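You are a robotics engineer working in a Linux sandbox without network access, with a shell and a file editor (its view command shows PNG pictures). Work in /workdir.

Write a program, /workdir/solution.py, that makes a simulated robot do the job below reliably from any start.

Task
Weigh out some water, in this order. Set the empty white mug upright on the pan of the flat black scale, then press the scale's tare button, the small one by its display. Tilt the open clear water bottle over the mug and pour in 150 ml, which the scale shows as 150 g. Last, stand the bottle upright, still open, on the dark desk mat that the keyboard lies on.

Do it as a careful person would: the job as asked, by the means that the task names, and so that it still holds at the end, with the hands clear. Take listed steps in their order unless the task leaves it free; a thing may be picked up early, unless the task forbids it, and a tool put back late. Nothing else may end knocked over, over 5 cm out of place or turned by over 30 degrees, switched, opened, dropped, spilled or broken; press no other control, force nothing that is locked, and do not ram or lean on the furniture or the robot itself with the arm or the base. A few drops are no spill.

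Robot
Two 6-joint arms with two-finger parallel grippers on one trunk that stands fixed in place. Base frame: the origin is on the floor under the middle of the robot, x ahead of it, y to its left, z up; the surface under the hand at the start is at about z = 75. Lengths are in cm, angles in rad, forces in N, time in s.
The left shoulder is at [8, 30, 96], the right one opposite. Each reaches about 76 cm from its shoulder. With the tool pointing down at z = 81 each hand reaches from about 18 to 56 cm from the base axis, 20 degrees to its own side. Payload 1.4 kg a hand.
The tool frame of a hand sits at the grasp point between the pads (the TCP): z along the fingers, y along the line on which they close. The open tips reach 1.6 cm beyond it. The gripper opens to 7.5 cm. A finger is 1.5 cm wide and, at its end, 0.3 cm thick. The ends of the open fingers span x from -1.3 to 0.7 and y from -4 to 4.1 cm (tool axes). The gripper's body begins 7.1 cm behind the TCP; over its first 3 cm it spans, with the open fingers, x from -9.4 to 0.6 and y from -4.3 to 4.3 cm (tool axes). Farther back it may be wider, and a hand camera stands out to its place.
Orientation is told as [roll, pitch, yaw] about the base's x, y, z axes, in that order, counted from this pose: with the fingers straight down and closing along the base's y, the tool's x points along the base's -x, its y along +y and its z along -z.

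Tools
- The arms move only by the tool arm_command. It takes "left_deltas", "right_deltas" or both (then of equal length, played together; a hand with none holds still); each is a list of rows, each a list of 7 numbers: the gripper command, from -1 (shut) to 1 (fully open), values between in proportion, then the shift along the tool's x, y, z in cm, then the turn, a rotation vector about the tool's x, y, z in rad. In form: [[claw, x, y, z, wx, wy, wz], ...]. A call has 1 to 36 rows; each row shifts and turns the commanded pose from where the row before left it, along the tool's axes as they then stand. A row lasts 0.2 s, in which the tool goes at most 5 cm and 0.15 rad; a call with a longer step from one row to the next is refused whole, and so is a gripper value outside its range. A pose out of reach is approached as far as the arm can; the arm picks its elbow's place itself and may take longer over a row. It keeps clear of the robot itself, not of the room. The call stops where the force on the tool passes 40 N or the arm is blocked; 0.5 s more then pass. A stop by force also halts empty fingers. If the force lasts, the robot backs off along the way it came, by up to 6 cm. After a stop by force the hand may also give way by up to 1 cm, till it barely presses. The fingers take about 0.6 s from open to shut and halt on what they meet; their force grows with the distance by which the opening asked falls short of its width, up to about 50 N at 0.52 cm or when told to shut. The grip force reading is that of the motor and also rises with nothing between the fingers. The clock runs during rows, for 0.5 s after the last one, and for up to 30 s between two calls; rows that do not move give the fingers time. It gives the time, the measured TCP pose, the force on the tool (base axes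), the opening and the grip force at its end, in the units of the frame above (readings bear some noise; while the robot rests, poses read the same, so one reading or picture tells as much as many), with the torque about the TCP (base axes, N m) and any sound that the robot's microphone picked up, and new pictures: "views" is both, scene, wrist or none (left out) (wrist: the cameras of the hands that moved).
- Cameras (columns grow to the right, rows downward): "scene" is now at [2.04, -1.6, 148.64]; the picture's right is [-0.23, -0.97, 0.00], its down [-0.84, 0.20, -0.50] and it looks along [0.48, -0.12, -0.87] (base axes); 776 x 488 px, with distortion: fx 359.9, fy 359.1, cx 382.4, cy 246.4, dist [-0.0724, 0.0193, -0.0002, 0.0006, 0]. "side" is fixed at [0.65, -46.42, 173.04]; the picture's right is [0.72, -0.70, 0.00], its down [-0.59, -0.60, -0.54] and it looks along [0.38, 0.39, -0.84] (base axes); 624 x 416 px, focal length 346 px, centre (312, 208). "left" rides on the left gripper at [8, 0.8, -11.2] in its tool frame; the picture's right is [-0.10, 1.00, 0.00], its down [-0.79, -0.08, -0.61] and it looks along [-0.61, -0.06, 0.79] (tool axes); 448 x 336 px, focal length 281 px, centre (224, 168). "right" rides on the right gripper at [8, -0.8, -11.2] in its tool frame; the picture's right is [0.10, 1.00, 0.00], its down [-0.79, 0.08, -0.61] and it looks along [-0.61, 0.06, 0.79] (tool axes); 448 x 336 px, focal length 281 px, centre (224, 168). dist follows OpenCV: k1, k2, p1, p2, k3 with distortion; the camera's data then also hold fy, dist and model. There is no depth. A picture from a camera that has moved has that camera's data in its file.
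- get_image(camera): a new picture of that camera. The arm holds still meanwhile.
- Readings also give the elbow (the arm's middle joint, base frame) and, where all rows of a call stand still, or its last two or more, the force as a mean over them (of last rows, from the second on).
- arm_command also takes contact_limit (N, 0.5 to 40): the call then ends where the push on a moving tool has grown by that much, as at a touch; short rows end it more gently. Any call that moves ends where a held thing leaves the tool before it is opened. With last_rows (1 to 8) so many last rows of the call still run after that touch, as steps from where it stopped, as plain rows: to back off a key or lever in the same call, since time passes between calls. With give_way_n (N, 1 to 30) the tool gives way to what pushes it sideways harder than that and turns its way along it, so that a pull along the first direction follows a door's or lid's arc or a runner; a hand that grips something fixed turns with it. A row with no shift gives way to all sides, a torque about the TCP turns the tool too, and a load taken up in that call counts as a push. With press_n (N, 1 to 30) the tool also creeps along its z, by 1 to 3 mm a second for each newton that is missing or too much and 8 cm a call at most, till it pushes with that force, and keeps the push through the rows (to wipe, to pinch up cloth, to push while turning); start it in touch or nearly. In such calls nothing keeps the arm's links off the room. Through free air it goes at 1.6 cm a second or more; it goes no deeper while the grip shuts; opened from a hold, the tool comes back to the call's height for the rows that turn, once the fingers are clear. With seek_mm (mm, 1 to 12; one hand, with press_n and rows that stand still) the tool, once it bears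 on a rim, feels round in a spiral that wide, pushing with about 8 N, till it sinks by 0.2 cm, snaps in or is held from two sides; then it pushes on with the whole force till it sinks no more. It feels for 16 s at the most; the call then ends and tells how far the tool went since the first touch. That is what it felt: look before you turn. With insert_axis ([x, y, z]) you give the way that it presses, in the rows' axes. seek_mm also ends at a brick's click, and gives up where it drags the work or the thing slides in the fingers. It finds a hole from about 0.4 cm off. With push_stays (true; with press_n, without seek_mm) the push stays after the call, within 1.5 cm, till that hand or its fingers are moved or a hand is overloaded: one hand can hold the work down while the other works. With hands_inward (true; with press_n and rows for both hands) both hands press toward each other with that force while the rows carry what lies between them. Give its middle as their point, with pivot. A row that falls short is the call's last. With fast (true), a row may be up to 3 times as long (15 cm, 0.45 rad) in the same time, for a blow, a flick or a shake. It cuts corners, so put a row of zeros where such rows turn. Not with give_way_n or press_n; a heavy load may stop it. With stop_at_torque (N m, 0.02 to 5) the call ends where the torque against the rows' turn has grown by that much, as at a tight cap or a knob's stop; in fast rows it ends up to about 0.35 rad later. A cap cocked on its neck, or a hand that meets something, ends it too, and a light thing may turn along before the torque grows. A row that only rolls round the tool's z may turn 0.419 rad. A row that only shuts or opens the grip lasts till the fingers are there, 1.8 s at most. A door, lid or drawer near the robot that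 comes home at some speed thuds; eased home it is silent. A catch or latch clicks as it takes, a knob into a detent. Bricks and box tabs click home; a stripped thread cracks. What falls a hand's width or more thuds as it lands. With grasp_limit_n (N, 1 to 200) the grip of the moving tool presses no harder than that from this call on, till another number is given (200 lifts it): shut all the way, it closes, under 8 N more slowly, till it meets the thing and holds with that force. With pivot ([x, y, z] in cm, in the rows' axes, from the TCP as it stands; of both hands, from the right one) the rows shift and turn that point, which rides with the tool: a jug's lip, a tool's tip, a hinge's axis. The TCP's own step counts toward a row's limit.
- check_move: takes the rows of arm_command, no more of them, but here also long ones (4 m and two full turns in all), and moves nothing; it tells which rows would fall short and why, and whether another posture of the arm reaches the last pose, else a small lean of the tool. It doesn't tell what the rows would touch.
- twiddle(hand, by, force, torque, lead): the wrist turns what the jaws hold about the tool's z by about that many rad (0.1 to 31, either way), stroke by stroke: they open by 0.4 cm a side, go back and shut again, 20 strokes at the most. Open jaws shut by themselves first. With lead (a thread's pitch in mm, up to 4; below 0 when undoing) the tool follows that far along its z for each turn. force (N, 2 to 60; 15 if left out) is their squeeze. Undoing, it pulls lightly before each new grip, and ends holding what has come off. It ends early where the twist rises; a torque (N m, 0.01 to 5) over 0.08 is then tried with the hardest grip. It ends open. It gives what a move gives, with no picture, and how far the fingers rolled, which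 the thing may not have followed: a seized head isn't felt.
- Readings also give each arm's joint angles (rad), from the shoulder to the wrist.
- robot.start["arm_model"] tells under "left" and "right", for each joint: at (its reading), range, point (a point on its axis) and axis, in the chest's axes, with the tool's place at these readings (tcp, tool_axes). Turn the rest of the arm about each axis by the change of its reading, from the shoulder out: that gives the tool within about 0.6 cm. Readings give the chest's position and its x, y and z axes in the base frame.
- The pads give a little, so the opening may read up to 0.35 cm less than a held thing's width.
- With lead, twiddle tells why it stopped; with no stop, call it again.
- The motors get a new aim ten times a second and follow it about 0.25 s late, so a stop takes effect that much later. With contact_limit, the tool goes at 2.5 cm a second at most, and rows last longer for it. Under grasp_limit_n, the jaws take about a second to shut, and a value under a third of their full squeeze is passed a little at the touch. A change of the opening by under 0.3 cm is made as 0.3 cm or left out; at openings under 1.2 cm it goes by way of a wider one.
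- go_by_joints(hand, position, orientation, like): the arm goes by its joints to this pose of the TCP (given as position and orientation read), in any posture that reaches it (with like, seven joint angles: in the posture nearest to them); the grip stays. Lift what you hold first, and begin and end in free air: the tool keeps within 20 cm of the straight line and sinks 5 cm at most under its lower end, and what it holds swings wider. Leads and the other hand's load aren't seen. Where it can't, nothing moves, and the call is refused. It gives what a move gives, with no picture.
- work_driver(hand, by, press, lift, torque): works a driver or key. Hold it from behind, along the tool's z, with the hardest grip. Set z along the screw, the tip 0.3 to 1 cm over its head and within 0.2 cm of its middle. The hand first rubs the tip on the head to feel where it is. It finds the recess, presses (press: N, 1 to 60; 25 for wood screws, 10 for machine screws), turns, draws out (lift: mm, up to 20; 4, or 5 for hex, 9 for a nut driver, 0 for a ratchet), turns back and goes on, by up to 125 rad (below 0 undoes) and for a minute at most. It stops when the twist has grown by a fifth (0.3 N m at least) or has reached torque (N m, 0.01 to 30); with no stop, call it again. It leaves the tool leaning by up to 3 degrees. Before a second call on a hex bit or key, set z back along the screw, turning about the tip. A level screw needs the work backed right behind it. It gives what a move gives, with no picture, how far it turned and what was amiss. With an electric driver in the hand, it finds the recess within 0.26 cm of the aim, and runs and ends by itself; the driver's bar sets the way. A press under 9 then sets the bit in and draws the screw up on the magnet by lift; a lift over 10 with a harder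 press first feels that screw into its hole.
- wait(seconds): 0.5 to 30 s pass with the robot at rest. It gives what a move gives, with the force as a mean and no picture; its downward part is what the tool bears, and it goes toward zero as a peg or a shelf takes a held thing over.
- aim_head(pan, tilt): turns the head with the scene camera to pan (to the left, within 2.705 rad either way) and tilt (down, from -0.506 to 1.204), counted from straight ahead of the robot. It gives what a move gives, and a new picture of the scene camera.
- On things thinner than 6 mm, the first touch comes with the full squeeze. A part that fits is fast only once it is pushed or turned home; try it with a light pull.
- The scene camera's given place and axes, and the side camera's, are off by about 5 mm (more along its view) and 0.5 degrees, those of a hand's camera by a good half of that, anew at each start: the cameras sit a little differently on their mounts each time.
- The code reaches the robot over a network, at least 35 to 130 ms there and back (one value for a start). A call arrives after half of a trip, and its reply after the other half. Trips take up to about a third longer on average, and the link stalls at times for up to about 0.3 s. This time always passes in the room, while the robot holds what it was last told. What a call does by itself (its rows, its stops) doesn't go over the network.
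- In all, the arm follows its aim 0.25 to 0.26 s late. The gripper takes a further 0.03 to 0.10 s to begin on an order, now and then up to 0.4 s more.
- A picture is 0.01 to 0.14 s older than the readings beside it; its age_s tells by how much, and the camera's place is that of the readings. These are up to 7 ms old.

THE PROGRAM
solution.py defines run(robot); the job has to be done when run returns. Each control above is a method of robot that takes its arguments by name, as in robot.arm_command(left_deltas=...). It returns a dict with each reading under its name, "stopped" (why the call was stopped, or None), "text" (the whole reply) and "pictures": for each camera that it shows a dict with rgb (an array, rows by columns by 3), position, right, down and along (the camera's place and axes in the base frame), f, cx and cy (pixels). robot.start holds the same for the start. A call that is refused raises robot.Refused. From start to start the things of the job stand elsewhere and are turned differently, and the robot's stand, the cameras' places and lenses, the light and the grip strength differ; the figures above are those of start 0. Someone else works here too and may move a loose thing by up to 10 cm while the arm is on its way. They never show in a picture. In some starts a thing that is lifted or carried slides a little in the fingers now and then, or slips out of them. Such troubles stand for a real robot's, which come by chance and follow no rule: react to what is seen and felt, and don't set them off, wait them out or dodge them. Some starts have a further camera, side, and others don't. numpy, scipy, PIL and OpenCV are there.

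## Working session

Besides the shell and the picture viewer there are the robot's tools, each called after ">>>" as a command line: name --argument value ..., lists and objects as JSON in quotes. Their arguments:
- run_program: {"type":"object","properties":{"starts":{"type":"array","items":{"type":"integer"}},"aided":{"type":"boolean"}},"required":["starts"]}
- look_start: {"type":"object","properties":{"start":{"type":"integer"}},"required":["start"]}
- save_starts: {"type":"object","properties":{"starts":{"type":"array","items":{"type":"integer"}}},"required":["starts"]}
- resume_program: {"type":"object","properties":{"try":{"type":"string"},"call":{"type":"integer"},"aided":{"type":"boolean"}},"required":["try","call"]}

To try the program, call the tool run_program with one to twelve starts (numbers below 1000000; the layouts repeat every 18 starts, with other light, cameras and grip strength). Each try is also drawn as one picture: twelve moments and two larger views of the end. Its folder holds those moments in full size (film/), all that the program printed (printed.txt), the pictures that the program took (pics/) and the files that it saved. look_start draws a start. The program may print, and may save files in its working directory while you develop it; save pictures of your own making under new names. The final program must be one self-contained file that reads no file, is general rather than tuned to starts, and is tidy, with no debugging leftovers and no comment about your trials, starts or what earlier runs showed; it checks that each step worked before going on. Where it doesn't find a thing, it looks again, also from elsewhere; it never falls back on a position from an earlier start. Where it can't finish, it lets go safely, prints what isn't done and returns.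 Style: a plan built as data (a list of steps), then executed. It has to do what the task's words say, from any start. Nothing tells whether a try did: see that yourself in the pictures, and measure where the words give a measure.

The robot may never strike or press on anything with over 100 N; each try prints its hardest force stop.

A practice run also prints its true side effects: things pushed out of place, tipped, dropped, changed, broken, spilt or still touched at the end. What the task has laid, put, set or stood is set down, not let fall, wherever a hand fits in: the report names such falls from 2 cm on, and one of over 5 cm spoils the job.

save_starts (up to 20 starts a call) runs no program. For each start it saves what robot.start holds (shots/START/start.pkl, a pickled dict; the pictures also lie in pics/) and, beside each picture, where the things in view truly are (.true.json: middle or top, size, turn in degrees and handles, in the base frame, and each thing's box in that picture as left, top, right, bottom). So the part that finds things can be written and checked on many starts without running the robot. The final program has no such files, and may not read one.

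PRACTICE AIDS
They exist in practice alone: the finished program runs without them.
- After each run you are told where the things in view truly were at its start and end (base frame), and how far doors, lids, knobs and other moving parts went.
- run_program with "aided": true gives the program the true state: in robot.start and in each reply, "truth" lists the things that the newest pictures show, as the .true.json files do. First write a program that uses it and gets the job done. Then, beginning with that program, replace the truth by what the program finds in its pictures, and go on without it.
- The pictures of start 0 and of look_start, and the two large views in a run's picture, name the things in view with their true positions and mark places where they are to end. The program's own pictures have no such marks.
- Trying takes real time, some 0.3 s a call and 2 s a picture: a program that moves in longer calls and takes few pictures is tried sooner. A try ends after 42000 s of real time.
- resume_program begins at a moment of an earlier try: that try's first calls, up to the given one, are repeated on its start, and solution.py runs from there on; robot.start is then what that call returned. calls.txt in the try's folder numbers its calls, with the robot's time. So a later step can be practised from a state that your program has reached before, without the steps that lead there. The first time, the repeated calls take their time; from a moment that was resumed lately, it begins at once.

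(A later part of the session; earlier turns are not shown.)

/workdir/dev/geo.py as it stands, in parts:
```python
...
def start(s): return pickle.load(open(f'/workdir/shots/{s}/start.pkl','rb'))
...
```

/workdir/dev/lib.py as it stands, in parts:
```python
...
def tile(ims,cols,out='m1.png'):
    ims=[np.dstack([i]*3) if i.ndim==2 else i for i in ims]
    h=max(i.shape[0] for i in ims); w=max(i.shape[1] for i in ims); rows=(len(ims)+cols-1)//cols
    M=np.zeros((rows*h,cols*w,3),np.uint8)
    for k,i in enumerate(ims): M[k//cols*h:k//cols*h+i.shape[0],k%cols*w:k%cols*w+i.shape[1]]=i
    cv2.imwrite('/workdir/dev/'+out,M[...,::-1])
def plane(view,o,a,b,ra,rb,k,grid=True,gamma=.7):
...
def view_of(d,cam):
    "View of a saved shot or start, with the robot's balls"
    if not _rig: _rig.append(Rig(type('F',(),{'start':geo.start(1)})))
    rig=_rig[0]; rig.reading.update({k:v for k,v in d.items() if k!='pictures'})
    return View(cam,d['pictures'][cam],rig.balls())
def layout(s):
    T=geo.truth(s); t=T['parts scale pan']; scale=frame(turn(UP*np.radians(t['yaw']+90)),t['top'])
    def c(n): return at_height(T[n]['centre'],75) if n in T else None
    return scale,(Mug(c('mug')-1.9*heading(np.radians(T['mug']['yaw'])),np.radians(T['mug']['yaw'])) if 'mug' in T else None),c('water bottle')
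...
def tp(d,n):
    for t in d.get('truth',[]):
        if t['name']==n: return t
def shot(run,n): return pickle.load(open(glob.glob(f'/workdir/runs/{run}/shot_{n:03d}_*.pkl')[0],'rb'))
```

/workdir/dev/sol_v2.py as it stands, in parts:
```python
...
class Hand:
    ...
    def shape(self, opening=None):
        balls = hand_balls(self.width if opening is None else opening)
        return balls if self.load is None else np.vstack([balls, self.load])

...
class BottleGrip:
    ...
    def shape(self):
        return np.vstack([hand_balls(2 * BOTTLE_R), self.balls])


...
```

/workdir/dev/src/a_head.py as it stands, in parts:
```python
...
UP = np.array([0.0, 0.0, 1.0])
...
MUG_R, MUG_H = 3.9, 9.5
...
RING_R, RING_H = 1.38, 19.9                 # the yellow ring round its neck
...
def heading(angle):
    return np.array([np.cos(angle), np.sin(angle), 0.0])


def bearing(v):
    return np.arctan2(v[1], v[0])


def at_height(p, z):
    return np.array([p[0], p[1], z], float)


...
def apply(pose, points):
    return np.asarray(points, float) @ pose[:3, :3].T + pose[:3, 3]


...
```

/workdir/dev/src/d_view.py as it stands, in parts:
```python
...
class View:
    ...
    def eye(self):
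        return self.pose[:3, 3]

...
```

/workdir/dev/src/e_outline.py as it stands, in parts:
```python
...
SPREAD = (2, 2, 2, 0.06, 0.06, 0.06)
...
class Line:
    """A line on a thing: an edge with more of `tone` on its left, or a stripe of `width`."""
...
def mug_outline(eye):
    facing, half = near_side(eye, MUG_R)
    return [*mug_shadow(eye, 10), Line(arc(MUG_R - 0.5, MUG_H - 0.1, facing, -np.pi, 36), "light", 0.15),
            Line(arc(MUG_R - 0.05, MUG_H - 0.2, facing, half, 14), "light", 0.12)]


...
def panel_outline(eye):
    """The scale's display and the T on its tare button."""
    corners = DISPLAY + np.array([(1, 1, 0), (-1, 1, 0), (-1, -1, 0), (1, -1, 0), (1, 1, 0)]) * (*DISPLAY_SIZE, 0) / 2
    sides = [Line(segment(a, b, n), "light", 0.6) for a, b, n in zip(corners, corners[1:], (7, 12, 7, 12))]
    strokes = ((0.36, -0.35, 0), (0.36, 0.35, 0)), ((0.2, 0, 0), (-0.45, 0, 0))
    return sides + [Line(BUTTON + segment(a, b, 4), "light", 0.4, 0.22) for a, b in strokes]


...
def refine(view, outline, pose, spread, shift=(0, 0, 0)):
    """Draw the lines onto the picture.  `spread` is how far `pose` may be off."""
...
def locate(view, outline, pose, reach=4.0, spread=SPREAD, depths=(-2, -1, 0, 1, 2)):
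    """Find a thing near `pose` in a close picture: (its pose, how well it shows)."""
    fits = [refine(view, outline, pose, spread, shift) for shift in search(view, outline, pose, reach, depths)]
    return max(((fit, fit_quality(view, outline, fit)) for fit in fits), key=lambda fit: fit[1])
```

View /workdir/dev/m1.png

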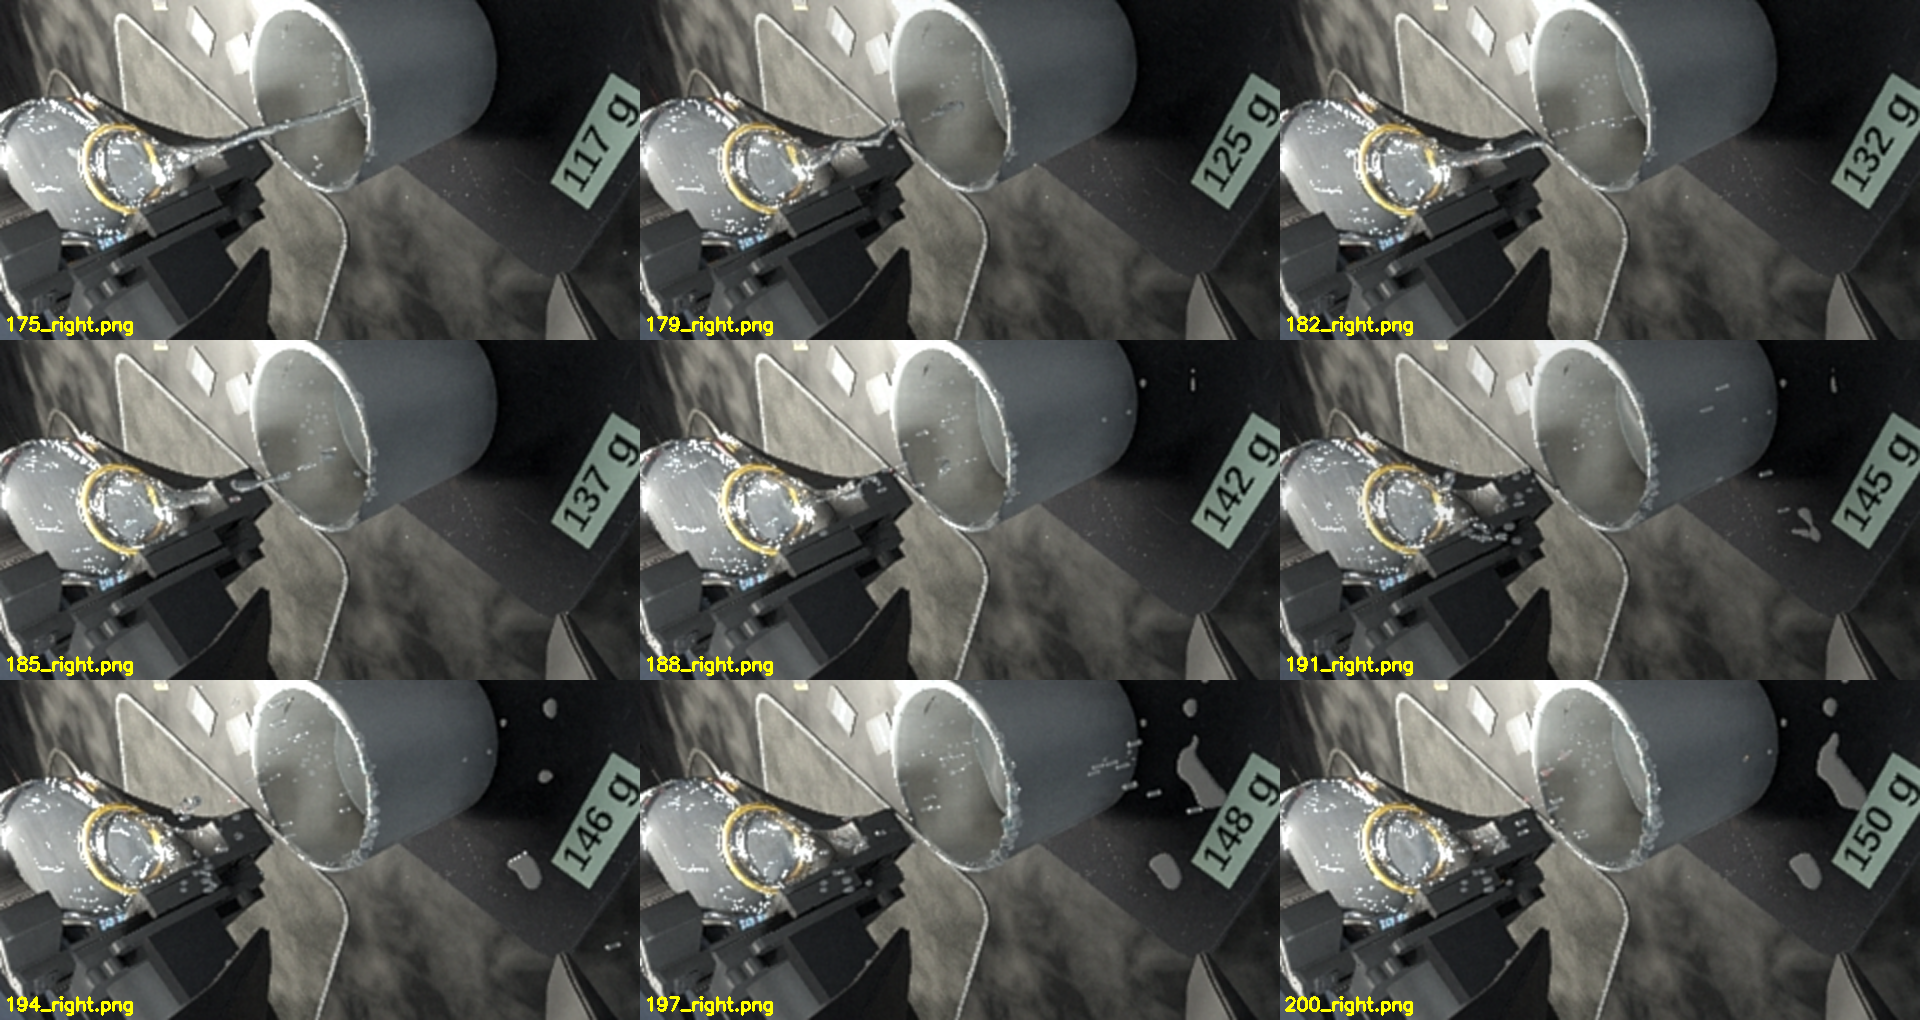

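```bash
cd /workdir/dev; cat > t42.py <<'EOF'
# rectified view of the pouring plane, with a grid from the rim's middle
from lib import *
def frames(run):
    s=int(run.split('start')[1]); scale=layout(s%18)[0]; out=[]; C=None
    for f in sorted(glob.glob(f'/workdir/runs/{run}/fit_*_ring_outline.pkl')):
        n=int(os.path.basename(f)[4:7]); d=shot(run,n); cam=os.path.basename(glob.glob(f'/workdir/runs/{run}/shot_{n:03d}_*')[0])[9:-4]
        _,exp,found,q=pickle.load(open(f,'rb')); t,m=tp(d,'water bottle'),tp(d,'mug')
        if not t or not m or t['tilt']<75: continue
        v=view_of(d,cam); foot=at_height(np.array(m['centre'])-1.9*heading(np.radians(m['yaw'])),76.8)
        def both(eye):
            L=[Line(apply(scale,l.points),l.tone,l.contrast,l.width) for l in panel_outline(apply(np.linalg.inv(scale),eye))]
            return L+[Line(l.points+foot,l.tone,l.contrast,l.width) for l in mug_outline(eye-foot)]
        if C is None or np.linalg.norm(C[0]-v.eye)>.1:
            P,qq=locate(v,both,np.eye(4),4.0); P=refine(v,both,P,SPREAD); C=v.eye,P,qq
        P=C[1]; h=P[:3,:3]@heading(bearing(exp[:3,2])); o=apply(P,foot+MUG_H*UP); up=P[:3,2]
        ring=apply(found,RING_H*UP); l=np.cross(up,h); o=o+l*((ring-o)@l)
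        out.append(plane(v,o,h,-up,(-5,6),(-9,3),24))
    return out
ims=[]
for run in sys.argv[1:]:
    F=frames(run); ims+=[F[k] for k in np.linspace(1,len(F)-1,7).astype(int)]
tile(ims,7)
EOF
python3 t42.py 012_start7 012_start8 012_start2 019_start82
```

```text
(no output)
```

View /workdir/dev/m1.png

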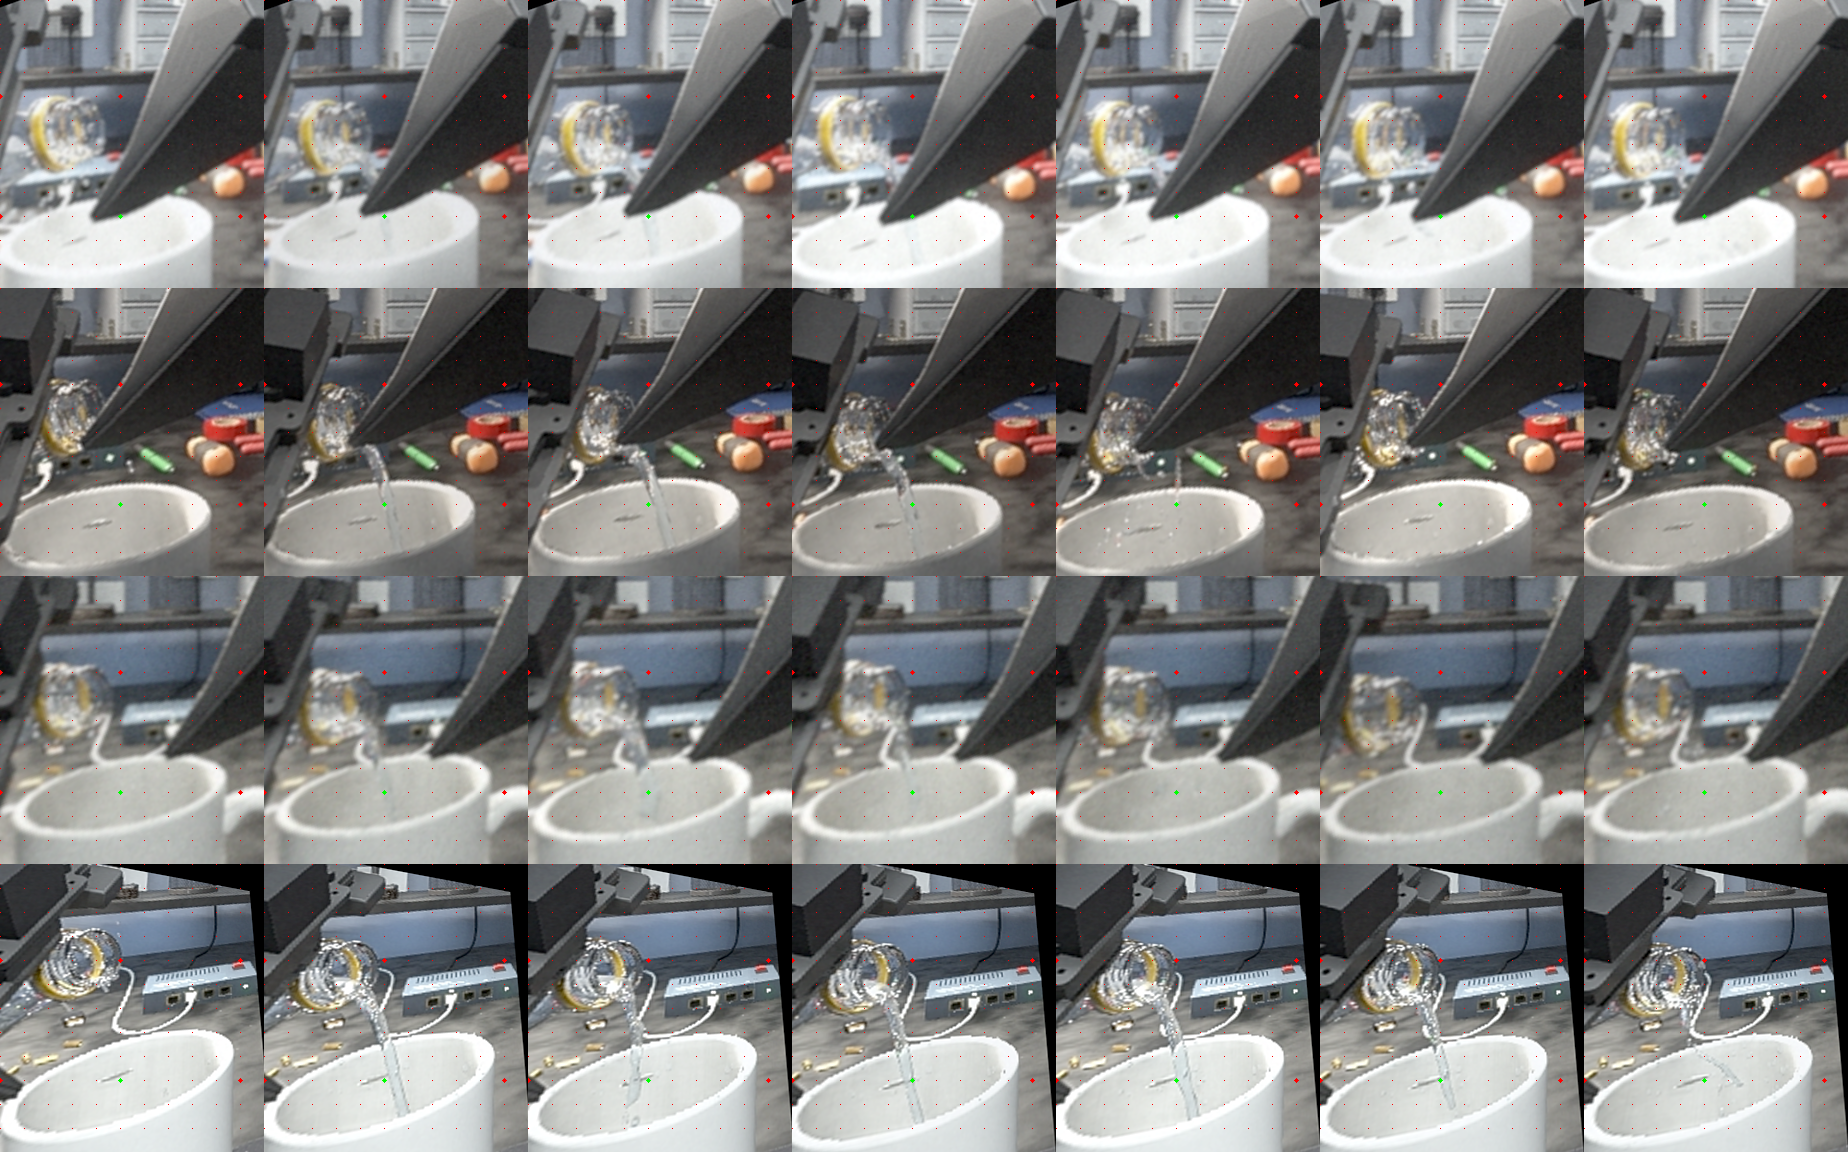

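```bash
cd /workdir/runs/022_start221; awk '$2>112 && $2<150' calls.txt | tr '\n' ';'; echo; ls pics | grep png | sed -n 25,50p | tr '\n' ' '; cat pics/$(ls pics | grep json | sed -n 36p); cd /workdir/dev; sed -n 333,375p src/h_job.py; cat pourlog.py
```

```text
80 115.8 s arm_command;81 117.0 s arm_command;82 117.2 s get_image;83 117.4 s get_image;84 122.8 s arm_command;85 123.9 s arm_command;86 125.4 s arm_command;87 125.5 s get_image;88 129.8 s arm_command;89 130.7 s arm_command;90 134.7 s arm_command;91 136.0 s arm_command;92 136.1 s get_image;93 138.8 s arm_command;94 140.2 s arm_command;95 141.7 s arm_command;96 142.9 s arm_command;97 145.6 s arm_command;98 148.9 s arm_command;
066_scene.png 067_side.png 069_left.png 072_left.png 074_left.png 078_left.png 081_left.png 086_left.png 089_left.png 093_left.png 097_left.png 098_right.png 103_left.png 109_left.png 122_scene.png 123_side.png 124_scene.png 125_side.png 128_right.png 130_right.png 132_right.png 133_scene.png 134_side.png 136_left.png 139_left.png 142_left.png {"position": [39.57, -21.88, 100.96], "right": [-0.7906, -0.2542, -0.5571], "down": [-0.6105, 0.3999, 0.6837], "along": [0.049, 0.8806, -0.4714], "f": 281.2, "cx": 224.0, "cy": 168.0, "age_s": 0.021}            hand.line(fix @ station(gaps[0]), 0.5)
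        raise Trouble(f"the {what} does not stay in its place")

    # ---- holding

    def best_hand(self, plan):
        """The hand for which plan(hand) gives the highest merit, with the plan for it."""
        plans = {hand: plan(hand) for hand in self.rig.hands.values()}
        hand = max(plans, key=lambda h: plans[h][0] - 0.5 * (h.pose[2, 3] > FREE_Z + 3) * (plans[h][0] > 0))
        if plans[hand][0] <= 0:
            raise Trouble("neither hand has room for it")
        return hand, plans[hand][1]

    def take(self, hold):
        hand, self.hold = hold.hand, hold
        lifted = shifted(hold.home, hold.kind.lift * UP)
        hand.grip(0, grasp_limit_n=hold.kind.squeeze)
        hold.check()
        hand.line(lifted, 0.35, 0.4)
        hold.check()
        hand.settle(hold.amend(lifted), 0.6)

    def carry_to(self, pose):
        hand = self.hold.hand
        way = plan_carry(hand.space(self.columns()), hand.pose, self.hold.amend(pose))
        if way is None:
            raise Trouble(f"there is no free way for the {self.hold.kind.name}")
        hand.move(way, 0.5, 0.4)
        self.hold.check()

    def release(self):
        hold, self.hold = self.hold, None
        hold.hand.load = None
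        hold.hand.grip(hold.kind.opening)
        hold.hand.line(hold.hand.pose @ frame(origin=hold.away), 0.35, 1.0)

    def let_go(self):
        """Stand whatever is held where it came from, or failing that where it is, and draw the hand off."""
        self.facts -= {"found", "mug held", "watching", "bottle held"}
        spout, self.spout, hold = self.spout, None, self.hold
        if hold is None:
            return
        with suppress(Trouble):
import sys,re,glob
for run in sys.argv[1:]:
    L=open(glob.glob(f'/workdir/runs/{run}*/log.txt')[0]).read().split('\n'); last=''; out=[]
    for l in L:
        m=re.search(r'READ (\S+) exp \S+ true tilt (\S+)',l)
        if m: 
            if last: out.append(f'[{last}]')
            last=m[1]+('' if m[2]=='None' else '/'+m[2])
        m=re.search(r'NUDGE t (\S+) cmd (\S+) meas (\S+) step (\[.*?\])',l)
        if m:
            if float(m[2])>64: out.append(f'{float(m[1]):.1f}:c{float(m[2]):.1f} m{float(m[3]):.1f} g{last} |')
            last=''
    print(run,' '.join(out),last)
```

View /workdir/runs/022_start221/film/06_131s.png

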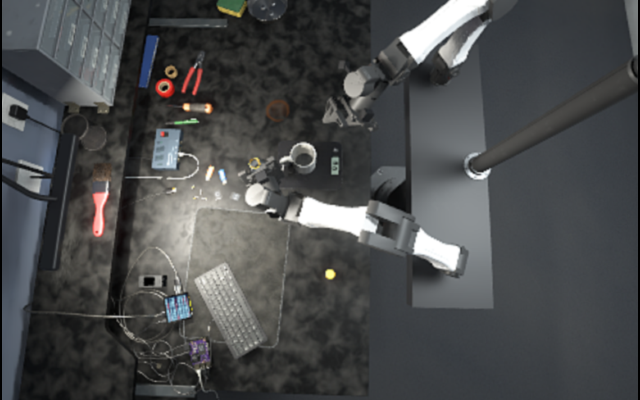

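```bash
cd /workdir; cat > solution.py <<'EOF'
def run(robot):
    print(robot.start["text"]); print(robot.start.get("stopped"))
EOF
```

```text
(no output)
```

>>> resume_program --try "022_start221" --call 86

```text
start 221: the program ran to its end; ended at 125 s after 0 calls; force stops 0; side effects: water tipped; water is still touched; mug is still touched; picture: runs/023_start221/film.png
truly, at the start (base frame, cm): mug middle [53.1, -20.6, 79.7], turned 57.0 degrees; parts scale pan top [49.8, -1.0, 76.8], turned -90.0 degrees; parts scale tare button middle [39.4, -6.5, 76.9], slid to -0.0 (shut 0.0, open 0.2); water bottle middle [45.5, 21.2, 85.6], turned 2.0 degrees; desk mat middle [70.9, 36.5, 75.1], turned -93.0 degrees; lid middle [40.0, 35.0, 75.6], turned -90.0 degrees; parts scale middle [48.0, -1.0, 75.9], turned -90.0 degrees; space bar middle [67.4, 45.8, 76.2], slid to -0.0 (shut 0.0, open 0.2); Alt key middle [64.4, 50.6, 76.2], slid to -0.0 (shut 0.0, open 0.2); Menu key middle [63.4, 52.2, 76.1], slid to -0.0 (shut 0.0, open 0.2); Alt Gr key middle [70.5, 40.8, 76.2], slid to -0.0 (shut 0.0, open 0.2); FN key middle [62.4, 53.8, 76.1], slid to -0.0 (shut 0.0, open 0.2); right Ctrl key middle [71.7, 39.0, 76.2], slid to -0.0 (shut 0.0, open 0.2); left arrow key middle [72.3, 37.2, 76.2], slid to -0.0 (shut 0.0, open 0.2); B key middle [68.9, 46.7, 76.4], slid to -0.0 (shut 0.0, open 0.2); V key middle [67.9, 48.3, 76.4], slid to -0.0 (shut 0.0, open 0.2)
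truly, at the end (base frame, cm): mug middle [51.6, -1.0, 81.5], turned 11.0 degrees; parts scale pan top [49.8, -1.0, 76.8], turned -90.0 degrees; parts scale tare button middle [39.4, -6.5, 76.9], slid to -0.0 (shut 0.0, open 0.2); water bottle middle [58.9, 4.8, 87.1], turned -18.0 degrees; desk mat middle [70.9, 36.5, 75.1], turned -93.0 degrees; memory card middle [67.8, 9.8, 75.1], turned -50.0 degrees; parts scale middle [48.0, -1.0, 75.9], turned -90.0 degrees; memory card middle [72.8, 10.4, 75.1], turned -108.0 degrees; blue backup stick middle [77.5, 3.7, 75.4], turned 20.0 degrees; spare drive middle [78.8, 10.0, 75.1], turned -66.0 degrees; orange rescue stick middle [82.2, 2.7, 75.4], turned -15.0 degrees; right arrow key middle [74.3, 34.0, 76.2], slid to -0.0 (shut 0.0, open 0.2); white data plug at the switch middle [92.6, -3.5, 76.5], turned -90.0 degrees; down arrow key middle [73.2, 35.6, 76.2], slid to -0.0 (shut 0.0, open 0.2); up arrow key middle [74.1, 36.1, 76.3], slid to -0.0 (shut 0.0, open 0.2); left arrow key middle [72.3, 37.2, 76.2], slid to -0.0 (shut 0.0, open 0.2)
truly, parts that move: parts scale tare button slides from 0 (shut) to 2 (open) mm: -0 at the start, -0 to 2 on the way, -0 at the end; space bar slides from 0 (shut) to 2 (open) mm: -0 at the start, -0 to -0 on the way, -0 at the end; Alt key slides from 0 (shut) to 2 (open) mm: -0 at the start, -0 to -0 on the way, -0 at the end; Menu key slides from 0 (shut) to 2 (open) mm: -0 at the start, -0 to -0 on the way, -0 at the end; Alt Gr key slides from 0 (shut) to 2 (open) mm: -0 at the start, -0 to -0 on the way, -0 at the end; FN key slides from 0 (shut) to 2 (open) mm: -0 at the start, -0 to -0 on the way, -0 at the end; right Ctrl key slides from 0 (shut) to 2 (open) mm: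 -0 at the start, -0 to -0 on the way, -0 at the end; left arrow key slides from 0 (shut) to 2 (open) mm: -0 at the start, -0 to -0 on the way, -0 at the end
time_s: 125.4
left_position: [59.74, 3.68, 88.12]
left_orientation: [1.26, -0.497, -2.152]
left_wrist_force: [0.8, 0.5, -1.3]
left_wrist_torque: [-0.13, 0.13, 0.01]
left_gripper_width: 5.74
left_grasp_force: 10.6
left_joint angles: [0.443, 0.744, 0.0, 1.901, -0.791, 1.292, -1.133]
left_elbow: [24.0, 21.51, 115.4]
right_position: [40.58, -9.95, 94.18]
right_orientation: [-0.592, -0.311, 1.976]
right_wrist_force: [0.1, 0.0, -0.7]
right_wrist_torque: [-0.01, -0.01, -0.01]
right_gripper_width: 7.46
right_grasp_force: 0.0
right_joint angles: [0.56, 0.014, 0.0, 2.114, 0.372, 1.407, -1.264]
right_elbow: [8.0, -28.71, 122.41]
left joints allow a turn about the tool's z of: [0.873, -3.142]
chest position: [0.02, 0.02, 96.01]
chest axes: [[1.0, 0.0, -0.0001], [0.0, 1.0, 0.0], [0.0001, 0.0, 1.0]]
stops so far: 1
stopped in row 2 (left hand): the arm was blocked; the commanded pose is now the measured one
stopped in row 2 (left hand): the arm was blocked; the commanded pose is now the measured one
```

```bash
cd /workdir/dev; cp sol_v2.py ../solution.py; ls ../runs/023_start221/ ../runs/023_start221/film; python3 - <<'EOF'
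import cv2,numpy as np
a=cv2.imread('/workdir/runs/023_start221/film.png'); print(a.shape)
r='/workdir/runs/022_start221/pics/'
row=np.hstack([cv2.imread(r+n) for n in('097_left.png','098_right.png','103_left.png')])
b=a[600:]; b=cv2.resize(b,(row.shape[1],int(b.shape[0]*row.shape[1]/b.shape[1])))
cv2.imwrite('m1.png',np.vstack([b,row]))
EOF
```

```text
../runs/023_start221/:
calls.txt
film
film.png
printed.txt
solution.py

../runs/023_start221/film:
00_0s.png
01_23s.png
02_28s.png
03_40s.png
04_46s.png
05_58s.png
06_65s.png
07_92s.png
08_98s.png
09_110s.png
10_117s.png
11_125s.png
(1000, 1280, 3)
```

View /workdir/dev/m1.png

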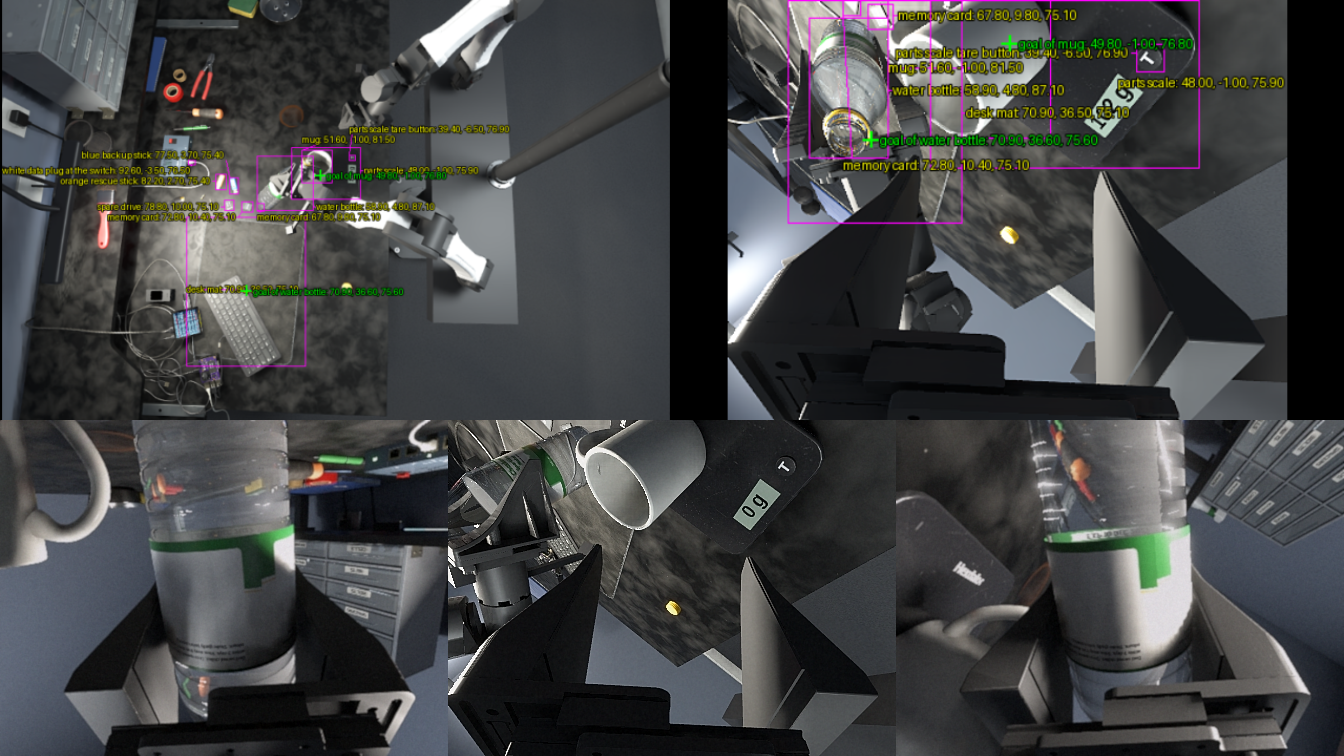

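```bash
cd /workdir/runs; for d in 01[2-9]_* 021*; do [ -f $d/log.txt ] && echo "$d $(grep -m1 'locate ring_outline' $d/log.txt | cut -c1-110) | $(grep -m1 NUDGE $d/log.txt | sed 's/.*off/off/')"; done; cd ../dev; sed -n '/^def hand_balls/,/^class/p' src/b_kin.py; sed -n '/^class Space/,$p' src/b_kin.py
```

```text
012_start0 #74    locate ring_outline q 0.82 at [55.92  7.95 85.69] d [-0.48  1.58 -0.74] rot [-0.3 -0.3  0.4] | off [-0.98  0.54 -0.32]
012_start11 #72    locate ring_outline q 0.92 at [62.12  5.33 85.54] d [ 0.09  3.48 -0.9 ] rot [-0.7 -0.3 -0.1] | off [-0.12  2.66 -0.4 ]
012_start2 #69    locate ring_outline q 0.88 at [51.54 16.83 84.35] d [ 0.2   0.74 -0.55] rot [-0.2 -0.3 -0. ] | off [ 0.1   0.58 -0.6 ]
012_start7 #74    locate ring_outline q 0.99 at [58.4   6.83 86.89] d [-1.02  0.23  0.71] rot [-0.   0.5  0.1] | off [-1.41 -0.4   0.62]
012_start8 #93    locate ring_outline q 0.91 at [53.46 17.19 85.17] d [-0.37  1.26  0.61] rot [-0.7 -0.6  0.2] | off [-0.59  0.56  1.  ]
012_start9 #76    locate ring_outline q 0.96 at [51.9  17.68 81.98] d [ 0.2   0.7  -2.49] rot [-0.9  0.4 -0.1] | off [ 0.32  0.76 -1.83]
013_start11 #83    locate ring_outline q 0.17 at [52.53  9.58 82.61] d [-1.51  2.84 -3.66] rot [ 0.1  0.2 -0.1] | off [-1.46  0.75 -0.47]
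014_start11 #99    locate ring_outline q 0.92 at [64.21  1.85 87.63] d [ 0.1   1.99 -1.5 ] rot [ 0.4 -0.4 -0.2] | off [-0.3   1.94 -1.41]
014_start12 #95    locate ring_outline q 0.90 at [65.55  7.08 88.09] d [-2.44  1.34  0.91] rot [ 0.4  0.  -0. ] | off [-2.47  1.43  0.84]
014_start13 #111    locate ring_outline q 0.00 at [50.89 14.78 83.47] d [-0.27  1.67 -1.48] rot [-0.2  0.  -0. ] | off [-0.02  1.04 -0.2 ]
014_start14 #89    locate ring_outline q 0.73 at [68.48 10.14 87.11] d [-0.21 -1.18 -0.14] rot [ 0.6 -0.1  0. ] | off [ 0.02 -1.28 -0.39]
014_start15 #91    locate ring_outline q 0.90 at [67.97  4.41 86.18] d [-0.44  0.14 -0.43] rot [-0.6  0.6  0. ] | off [-0.43 -0.23 -0.34]
014_start16 #94    locate ring_outline q 0.85 at [68.82 12.42 87.11] d [-0.4   0.19 -0.74] rot [ 0.3  0.9 -0.3] | off [ 0.26  1.24 -1.12]
014_start17 #88    locate ring_outline q 0.91 at [62.21  7.82 87.95] d [-2.58  1.93  0.46] rot [ 0.9 -0.8  0. ] | off [-2.99  1.59  0.49]
015_start37 #87    locate ring_outline q 0.86 at [64.66 -0.44 86.15] d [ 0.27  1.07 -0.21] rot [-0.6  0.4 -0.1] | off [-0.15  0.56  0.06]
015_start39 #91    locate ring_outline q 0.96 at [68.11 11.58 85.01] d [-0.52 -1.19 -0.92] rot [ 0.3  0.3 -0. ] | off [-0.29 -0.93 -1.14]
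015_start40 #99    locate ring_outline q 0.97 at [67.88  3.6  87.  ] d [-1.22  1.73 -0.94] rot [ 0.   0.6 -0.1] | off [-0.95  2.07 -1.1 ]
015_start41 #92    locate ring_outline q 0.94 at [55.75 17.06 82.78] d [ 1.2  -1.33 -2.11] rot [-0.1 -0.   0.1] | off [ 1.94  0.7  -2.49]
015_start42 #89    locate ring_outline q 0.77 at [66.1   4.31 85.26] d [ 0.37 -0.86 -0.8 ] rot [-0.1 -1.2  0.1] | off [ 0.25 -0.58 -0.86]
015_start46  | 
016_start46 #91    locate ring_outline q 0.96 at [35.44 48.97 84.73] d [-2.33  0.35 -0.52] rot [ 0.2 -0.1  0.1] | off [-2.52  0.54 -0.71]
016_start64 #101    locate ring_outline q 0.26 at [36.1  50.5  86.95] d [-1.82  0.81  2.51] rot [ 0.  -0.1  0. ] | 
016_start82 #89    locate ring_outline q 0.97 at [54.05 40.38 84.13] d [-2.81 -0.46 -1.47] rot [0.1 0.1 0.1] | off [-2.16 -0.06 -2.  ]
017_start1000 #148    locate ring_outline q 0.72 at [33.45 49.36 87.43] d [-3.52 -0.17  2.77] rot [ 0.  -0.1  0.1] | off [-3.76  0.56  0.56]
017_start1001 #85    locate ring_outline q 0.85 at [63.64  2.76 88.  ] d [ 1.03 -0.66 -0.5 ] rot [ 0.4 -1.2  0.1] | off [ 0.71 -0.39 -1.2 ]
017_start64 #86    locate ring_outline q 0.90 at [36.54 49.45 85.32] d [-1.49 -0.79  0.61] rot [-0.   0.1  0. ] | off [-1.8  -0.07 -1.48]
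017_start82  | 
019_start100 #85    locate ring_outline q 0.90 at [53.14 43.99 83.89] d [-1.28  1.42 -0.62] rot [-0.1 -0.  -0.1] | off [-0.36  1.93 -3.37]
019_start1000 #82    locate ring_outline q 0.98 at [54.49 41.35 84.79] d [-0.5  -1.2   0.08] rot [ 0.  -0.  -0.3] | off [ 0.3  -0.66 -2.5 ]
019_start64 #88    locate ring_outline q 0.87 at [41.52 50.73 84.91] d [-1.47 -0.01  0.55] rot [-0.   0.2 -0. ] | off [-1.63  0.98 -1.91]
019_start82 #93    locate ring_outline q 0.95 at [35.19 49.11 84.44] d [-1.27 -0.62 -0.11] rot [-0.2  0.3  0.3] | off [-1.25  0.3  -1.61]
021_start210 #335    locate ring_outline q 0.60 at [62.78 12.53 86.49] d [-1.45  1.75 -1.02] rot [-0.1  0.2  0.2] | off [-2.47  1.54  0.9 ]
def hand_balls(opening):
    """Balls (x, y, z, radius) in the tool frame that cover a hand; the last four are its camera."""
    balls = [(-4.4, 0, z, 3.1) for z in (-17, -14, -11)]
    balls += [(x, y, -8.3, 1.6) for x in (-8.2, -5.8, -3.3, -0.8) for y in (-3, 0, 3)]
    for z, back, r, n in ((1.1, -0.5, 0.5, 1), (-0.1, -2.0, 0.6, 2), (-1.5, -3.2, 0.7, 3),
                          (-3.0, -4.5, 0.85, 3), (-4.6, -6.8, 1.0, 4), (-6.2, -8.9, 1.15, 5)):
        balls += [(x, side * (opening / 2 + r), z, r) for x in np.linspace(back, 0.5 - r, n) for side in (-1, 1)]
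    balls += [(-0.6, y, -7.3, 1.25) for y in (-3, -1.5, 0, 1.5, 3)]
    balls += [(x, 0, -12.2, 1.2) for x in (0.5, 3, 5.5)] + [(8.7, 0, -11.9, 2.1)]
    return np.array(balls, float)


class Kinematics:
class Space:
    """What one arm has to keep clear of."""
    arm: Kinematics
    carried: np.ndarray                              # balls of the hand and its load
    columns: list = field(default_factory=list)      # (centre, radius, top) of standing things
    others: tuple = None                             # balls of the other arm
    floor: float = DESK_Z

    def clearance(self, q):
        centres, radii = self.arm.balls(q, self.carried)
        gaps = [box_distance(centres, (-9, -44, 79), (16, 44, 86.4)), column_distance(centres, (-3, 0), 4, 200)]
        gaps += [column_distance(centres, *column) for column in self.columns]
        gap = (np.min(gaps, 0) - radii).min(1)
        gap = np.minimum(gap, (centres[..., 2] - radii)[:, UPPER_BALLS:].min(1) - self.floor)
        hand, hand_radii = centres[:, LINK_BALLS - 3:], radii[LINK_BALLS - 3:]
        gap = np.minimum(gap, (column_distance(hand, self.arm.base, 5.5, 100) - hand_radii).min(1))
        pairs = [(hand, hand_radii, centres[:, :UPPER_BALLS], radii[:UPPER_BALLS]),
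                 (centres[:, LINK_BALLS + 15:], radii[LINK_BALLS + 15:], centres[:, 3:7], radii[3:7])]
        if self.others is not None:
            pairs.append((centres, radii + 1, *self.others))
        for a, ra, b, rb in pairs:
            squares = (a * a).sum(-1)[:, :, None] + (b * b).sum(-1)[:, None] - 2 * a @ b.transpose(0, 2, 1)
            gap = np.minimum(gap, (np.sqrt(np.maximum(squares, 0)) - ra[:, None] - rb).min((1, 2)))
        return gap
```

```bash
cd /workdir/dev; grep -n "sag" src/*.py; python3 pourlog.py 014_start12 014_start13 014_start15 015_start37 015_start39 015_start40 019_start64 019_start82 017_start1001 | sed 's/ m[0-9.]* / /g' | cut -c1-1000; grep -l "Gauge" *.py
```

```text
src/c_motion.py:159:        """Make up for the sag and friction of the joints."""
src/h_job.py:79:        self.offset, self.spread = -hold.sag, 1.5 ** 2 * np.eye(3)         # the true place less the read one
src/h_job.py:186:        self.sag = (self.home - planned)[2, 3] * UP         # how much lower the hand is than it reads
src/h_job.py:592:        self.carry_to(self.pours[-1].pose(self.mug.rim + self.hold.sag, 0))
014_start12 [None/0] [300/0] [0/0] [0/0] [0/0] [0/0] [0/5] [0/60] [0/60] [0/60] 133.9:c65.1 g0/64 | 135.2:c67.2 g0/66 | 136.3:c69.4 g0/68 | 137.4:c71.0 g0/69 | 138.5:c72.8 g0/72 | 139.7:c74.8 g0/74 | 140.8:c76.7 g0/76 | 141.9:c78.7 g0/78 | 143.0:c80.7 g9/80 | 144.2:c80.7 g17/80 | 145.3:c82.3 g30/81 | 146.4:c82.2 g41/81 | 147.6:c83.9 g52/83 | 148.7:c84.4 g67/84 | 149.8:c84.9 g84/84 | 150.9:c85.3 g97/85 | 152.0:c86.2 g111/86 | 153.1:c86.2 g123/86 | 154.3:c86.2 g130/86 | 155.4:c86.2 g137/86 | 156.5:c86.4 g143/86 | 157.6:c86.3 g147/86 | 158.8:c86.5 g151/86 | [150/76] 150/76
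014_start13 [300/0] [0/0] [0/0] [0/0] [0/0] [0/5] [0/59] [0/59] [0/59] [0/59] 163.0:c64.8 g0/63 | 164.1:c66.6 g0/64 | 165.2:c68.5 g0/66 | 166.3:c70.8 g0/68 | 167.5:c72.9 g0/70 | 168.6:c74.3 g0/72 | 169.7:c76.4 g0/74 | 170.8:c78.2 g0/76 | 172.0:c80.3 g0/78 | 173.1:c82.4 g10/80 | 174.2:c82.7 g20/80 | 175.3:c83.3 g30/81 | 176.4:c83.8 g41/82 | 177.6:c84.7 g53/82 | 178.7:c85.3 g65/83 | 179.8:c85.7 g79/84 | 180.9:c86.0 g91/84 | 182.0:c86.7 g104/85 | 183.3:c86.8 g117/85 | 184.4:c86.8 g127/86 | 185.5:c86.6 g136/86 | 186.7:c86.5 g142/86 | 187.8:c86.4 g149/86 | [148/77] 148/77
014_start15 [300/0] [0/0] [0/0] [0/0] [0/0] [0/1] [0/61] [0/61] [0/61] 119.9:c65.5 g0/64 | 120.8:c67.8 g0/67 | 121.8:c69.8 g0/69 | 122.7:c71.3 g0/70 | 123.7:c73.2 g0/72 | 124.6:c75.2 g0/74 | 125.6:c77.0 g0/76 | 126.5:c79.3 g0/78 | 127.5:c81.0 g11/80 | 128.5:c81.7 g23/81 | 129.4:c82.2 g35/81 | 130.4:c82.5 g42/82 | 131.3:c83.1 g53/82 | 132.3:c83.6 g62/83 | 133.2:c84.3 g73/83 | 134.3:c84.7 g85/84 | 135.2:c85.7 g95/85 | 136.2:c85.7 g107/85 | 137.2:c86.2 g116/85 | 138.2:c86.4 g125/85 | 139.2:c86.3 g132/85 | 140.2:c86.3 g138/85 | 141.1:c86.3 g142/85 | 142.1:c86.2 g144/86 | 143.0:c86.3 g147/86 | 144.0:c86.7 g149/86 | [147/76] [147/76] 147.9:c77.0 g147/76 | 148.8:c78.2 g147/78 | 149.7:c80.2 g147/80 | 150.7:c82.0 g147/81 | 151.7:c84.1 g147/83 | 152.7:c86.3 g147/85 | 153.6:c86.4 g149/85 | 154.6:c87.1 g151/86 | [154/77] 154/77
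015_start37 [300/0] [0/0] [0/0] [0/0] [0/0] [0/5] [0/58] [0/58] [0/58] 121.0:c64.1 g0/60 | 122.0:c65.2 g0/61 | 123.0:c68.3 g0/64 | 124.0:c69.6 g0/65 | 124.9:c71.4 g0/67 | 125.9:c73.7 g0/69 | 126.8:c76.0 g0/72 | 127.8:c77.5 g0/73 | 128.7:c79.3 g0/75 | 129.7:c81.3 g0/77 | 130.6:c82.9 g2/79 | 131.5:c85.1 g14/81 | 132.4:c85.0 g28/81 | 133.4:c85.0 g36/81 | 134.3:c86.5 g46/82 | 135.3:c86.7 g56/83 | 136.2:c87.7 g70/84 | 137.2:c88.3 g83/84 | 138.1:c89.4 g97/86 | 139.0:c89.4 g113/86 | 140.0:c89.4 g123/86 | 140.9:c89.4 g131/86 | 141.9:c89.5 g138/86 | 142.8:c89.7 g144/86 | 143.8:c90.0 g150/86 | [150/76] 150/76
015_start39 [300/0] [0/0] [0/0] [0/0] [0/0] [0/4] [0/65] [0/64] [0/64] 129.4:c65.4 g0/67 | 130.5:c67.1 g0/69 | 131.5:c69.0 g0/71 | 132.6:c70.9 g0/73 | 133.6:c73.3 g0/75 | 134.6:c75.0 g0/77 | 135.7:c77.1 g3/79 | 136.7:c79.1 g16/81 | 137.8:c79.2 g30/81 | 138.8:c80.0 g40/82 | 139.8:c81.0 g52/83 | 140.9:c81.4 g66/83 | 142.2:c82.5 g82/85 | 143.2:c82.7 g98/85 | 144.2:c83.3 g112/85 | 145.3:c83.2 g123/86 | 146.4:c83.4 g132/86 | 147.4:c83.3 g140/85 | 148.5:c83.5 g144/86 | 149.6:c83.4 g146/86 | 150.7:c83.5 g149/86 | [147/76] [147/76] 154.7:c73.8 g147/76 | 155.7:c74.9 g147/77 | 156.7:c77.0 g147/79 | 157.8:c78.8 g147/81 | 158.8:c81.3 g147/83 | 159.8:c83.2 g148/85 | 160.9:c83.6 g149/86 | [151/77] 151/77
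015_start40 [None/0] [300/0] [0/0] [0/0] [0/0] [0/0] [0/1] [0/61] [0/61] [0/61] 154.4:c64.6 g0/63 | 155.6:c66.7 g0/66 | 156.8:c68.7 g0/67 | 158.0:c70.5 g0/69 | 159.3:c72.8 g0/72 | 160.4:c74.5 g0/73 | 161.6:c76.5 g0/75 | 162.8:c78.3 g0/77 | 164.0:c80.6 g8/80 | 165.2:c81.2 g19/80 | 166.4:c82.6 g34/82 | 167.6:c82.7 g46/82 | 168.8:c84.3 g61/83 | 170.0:c84.6 g78/84 | 171.2:c85.8 g97/85 | 172.4:c86.1 g112/85 | 173.6:c86.8 g124/86 | 174.8:c86.8 g136/86 | 176.0:c86.6 g144/86 | 177.2:c86.3 g148/86 | 178.4:c86.3 g151/86 | [149/76] 149/76
019_start64 [None/0] [300/0] [0/0] [0/0] [0/0] [0/0] [0/6] [0/68] [0/67] [0/67] 155.2:c64.8 g0/69 | 156.4:c67.5 g0/71 | 157.7:c69.3 g0/73 | 159.1:c71.0 g0/75 | 160.3:c72.9 g0/77 | 161.5:c73.8 g0/78 | 162.8:c75.2 g11/80 | 164.1:c77.3 g22/81 | 165.3:c77.9 g39/82 | 166.5:c77.9 g52/82 | 167.7:c78.5 g66/83 | 168.9:c79.7 g83/84 | 170.2:c79.7 g99/85 | 171.4:c80.8 g113/86 | 172.6:c80.9 g130/86 | 173.8:c81.2 g142/87 | 175.0:c80.6 g150/86 | [149/76] 149/76
019_start82 [None/0] [300/0] [0/0] [0/0] [0/0] [0/0] [0/7] [0/62] [0/67] [0/67] 188.9:c65.6 g0/71 | 190.1:c67.1 g0/72 | 191.3:c69.8 g0/75 | 192.5:c71.0 g0/76 | 193.8:c73.6 g2/79 | 195.0:c75.6 g15/80 | 196.2:c76.4 g27/81 | 197.4:c77.2 g36/81 | 198.6:c78.5 g54/83 | 199.8:c78.8 g70/83 | 201.1:c80.3 g85/84 | 202.3:c80.8 g99/85 | 203.5:c81.2 g113/85 | 204.7:c81.4 g125/86 | 206.0:c81.3 g134/86 | 207.3:c81.5 g140/86 | 208.5:c81.7 g144/86 | 209.7:c81.5 g149/86 | [148/77] 148/77
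017_start1001 [300/0] [0/0] [0/0] [0/0] [0/0] [0/2] [0/61] [0/61] [0/61] 129.8:c65.8 g0/64 | 130.8:c67.6 g0/66 | 131.8:c69.6 g0/68 | 133.0:c71.4 g0/70 | 134.1:c73.6 g0/72 | 135.2:c75.4 g0/74 | 136.2:c77.2 g0/76 | 137.2:c79.2 g2/78 | 138.2:c81.1 g12/80 | 139.3:c81.1 g22/80 | 140.3:c82.3 g32/81 | 141.3:c82.7 g43/82 | 142.3:c83.5 g55/83 | 143.4:c83.9 g67/83 | 144.4:c84.7 g77/84 | 145.4:c85.2 g90/84 | 146.4:c85.9 g103/85 | 147.4:c86.3 g116/85 | 148.5:c86.4 g124/85 | 149.5:c86.2 g132/86 | 150.5:c85.9 g137/86 | 151.5:c85.7 g141/86 | 152.6:c85.8 g144/86 | 153.6:c85.8 g147/86 | 154.6:c86.0 g149/86 | [148/76] 148/76
sol_v1.py
sol_v2.py
t20.py
```

```bash
cd /workdir/dev; cat t20.py
```

```text
# pour controller against a model with stick-slip, lag and noise
from lib import *
class Sim:
    def __init__(s,seed,onset,k,slide):
        s.r=np.random.default_rng(seed); s.m=0; s.cmd=s.meas=48.; s.onset=onset; s.k=k; s.t=0; s.lag=s.r.uniform(.05,.2); s.q=0; s.hist=[(0,0,0)]; s.back=0; s.slide=slide; s.ds=0; s.maxq=0
        s.hand=s; s.rig=s; s.reading={'time_s':0}; s.reader=s; s.tilt=np.radians(48)
    def brim(s):
        b=s.onset; left=s.m
        while left>0: G=np.interp(b,(60,70,80,90,100),(7,13,20,20,12)); d=min(left,5); b+=d/G; left-=d
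        return b
    def tick(s,dt):
        for _ in range(max(1,int(round(dt/.05)))):
            s.q=s.k*max(s.meas+s.back+s.ds-s.brim(),0)**2; s.m+=s.q*.05; s.t+=.05; s.hist.append((s.t,s.m,s.q)); s.maxq=max(s.maxq,s.q)
            if s.slide and s.m>s.slide[0]: s.ds=s.slide[1]
    def nudge(s,*steps):
        s.tick(.05+s.lag/2); s.tick(.2)
        for a in steps:
            s.cmd+=np.degrees(a); s.tilt+=a; e=s.cmd-s.meas; band=.7+s.r.uniform(-.3,.3); goal=s.meas+np.sign(e)*max(abs(e)-band,0); m0=s.meas
            if goal!=m0: s.back=-.2*np.sign(e)+s.r.normal(0,.05)
            for f in (.25,.5,.75,1): s.meas=m0+f*(goal-m0); s.tick(.05)
        s.tick(.3); s.reading['time_s']=s.t; s.tick(s.lag/2)
    def look(s):
        s.tick(s.lag); t,m,q=s.hist[max(-len(s.hist),-3-int(s.r.integers(3)))]; return int(round(m+.2*q+s.r.normal(0,1.8)*(q>.7)))
    def read(s,v,e): return v
    def sight(s,*a): s.tick(.05)
    def read_tilt(s): return s.meas
def trial(seed,slide=False):
    r=np.random.default_rng(seed+999); s=Sim(seed,r.uniform(66,86),r.uniform(1.3,2.6),(r.uniform(10,130),r.uniform(-3,3)) if slide else None); g=Gauge(0,48); grams=0; n=0
    for _ in range(4):
        if grams>=148: break
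        Spout.run(s,s,g); s.tick(2); s.reading['time_s']=s.t; grams=round(s.m); g.weigh(grams,True); n+=1
    return s.m,n,s.t,s.maxq
for slide in (False,True):
    R=np.array([trial(k,slide) for k in range(80)]); print('final',np.percentile(R[:,0],(0,5,50,95,100)),'rounds',np.bincount(R[:,1].astype(int)),'t',R[:,2].mean(),'maxq',np.percentile(R[:,3],(50,100)))
```

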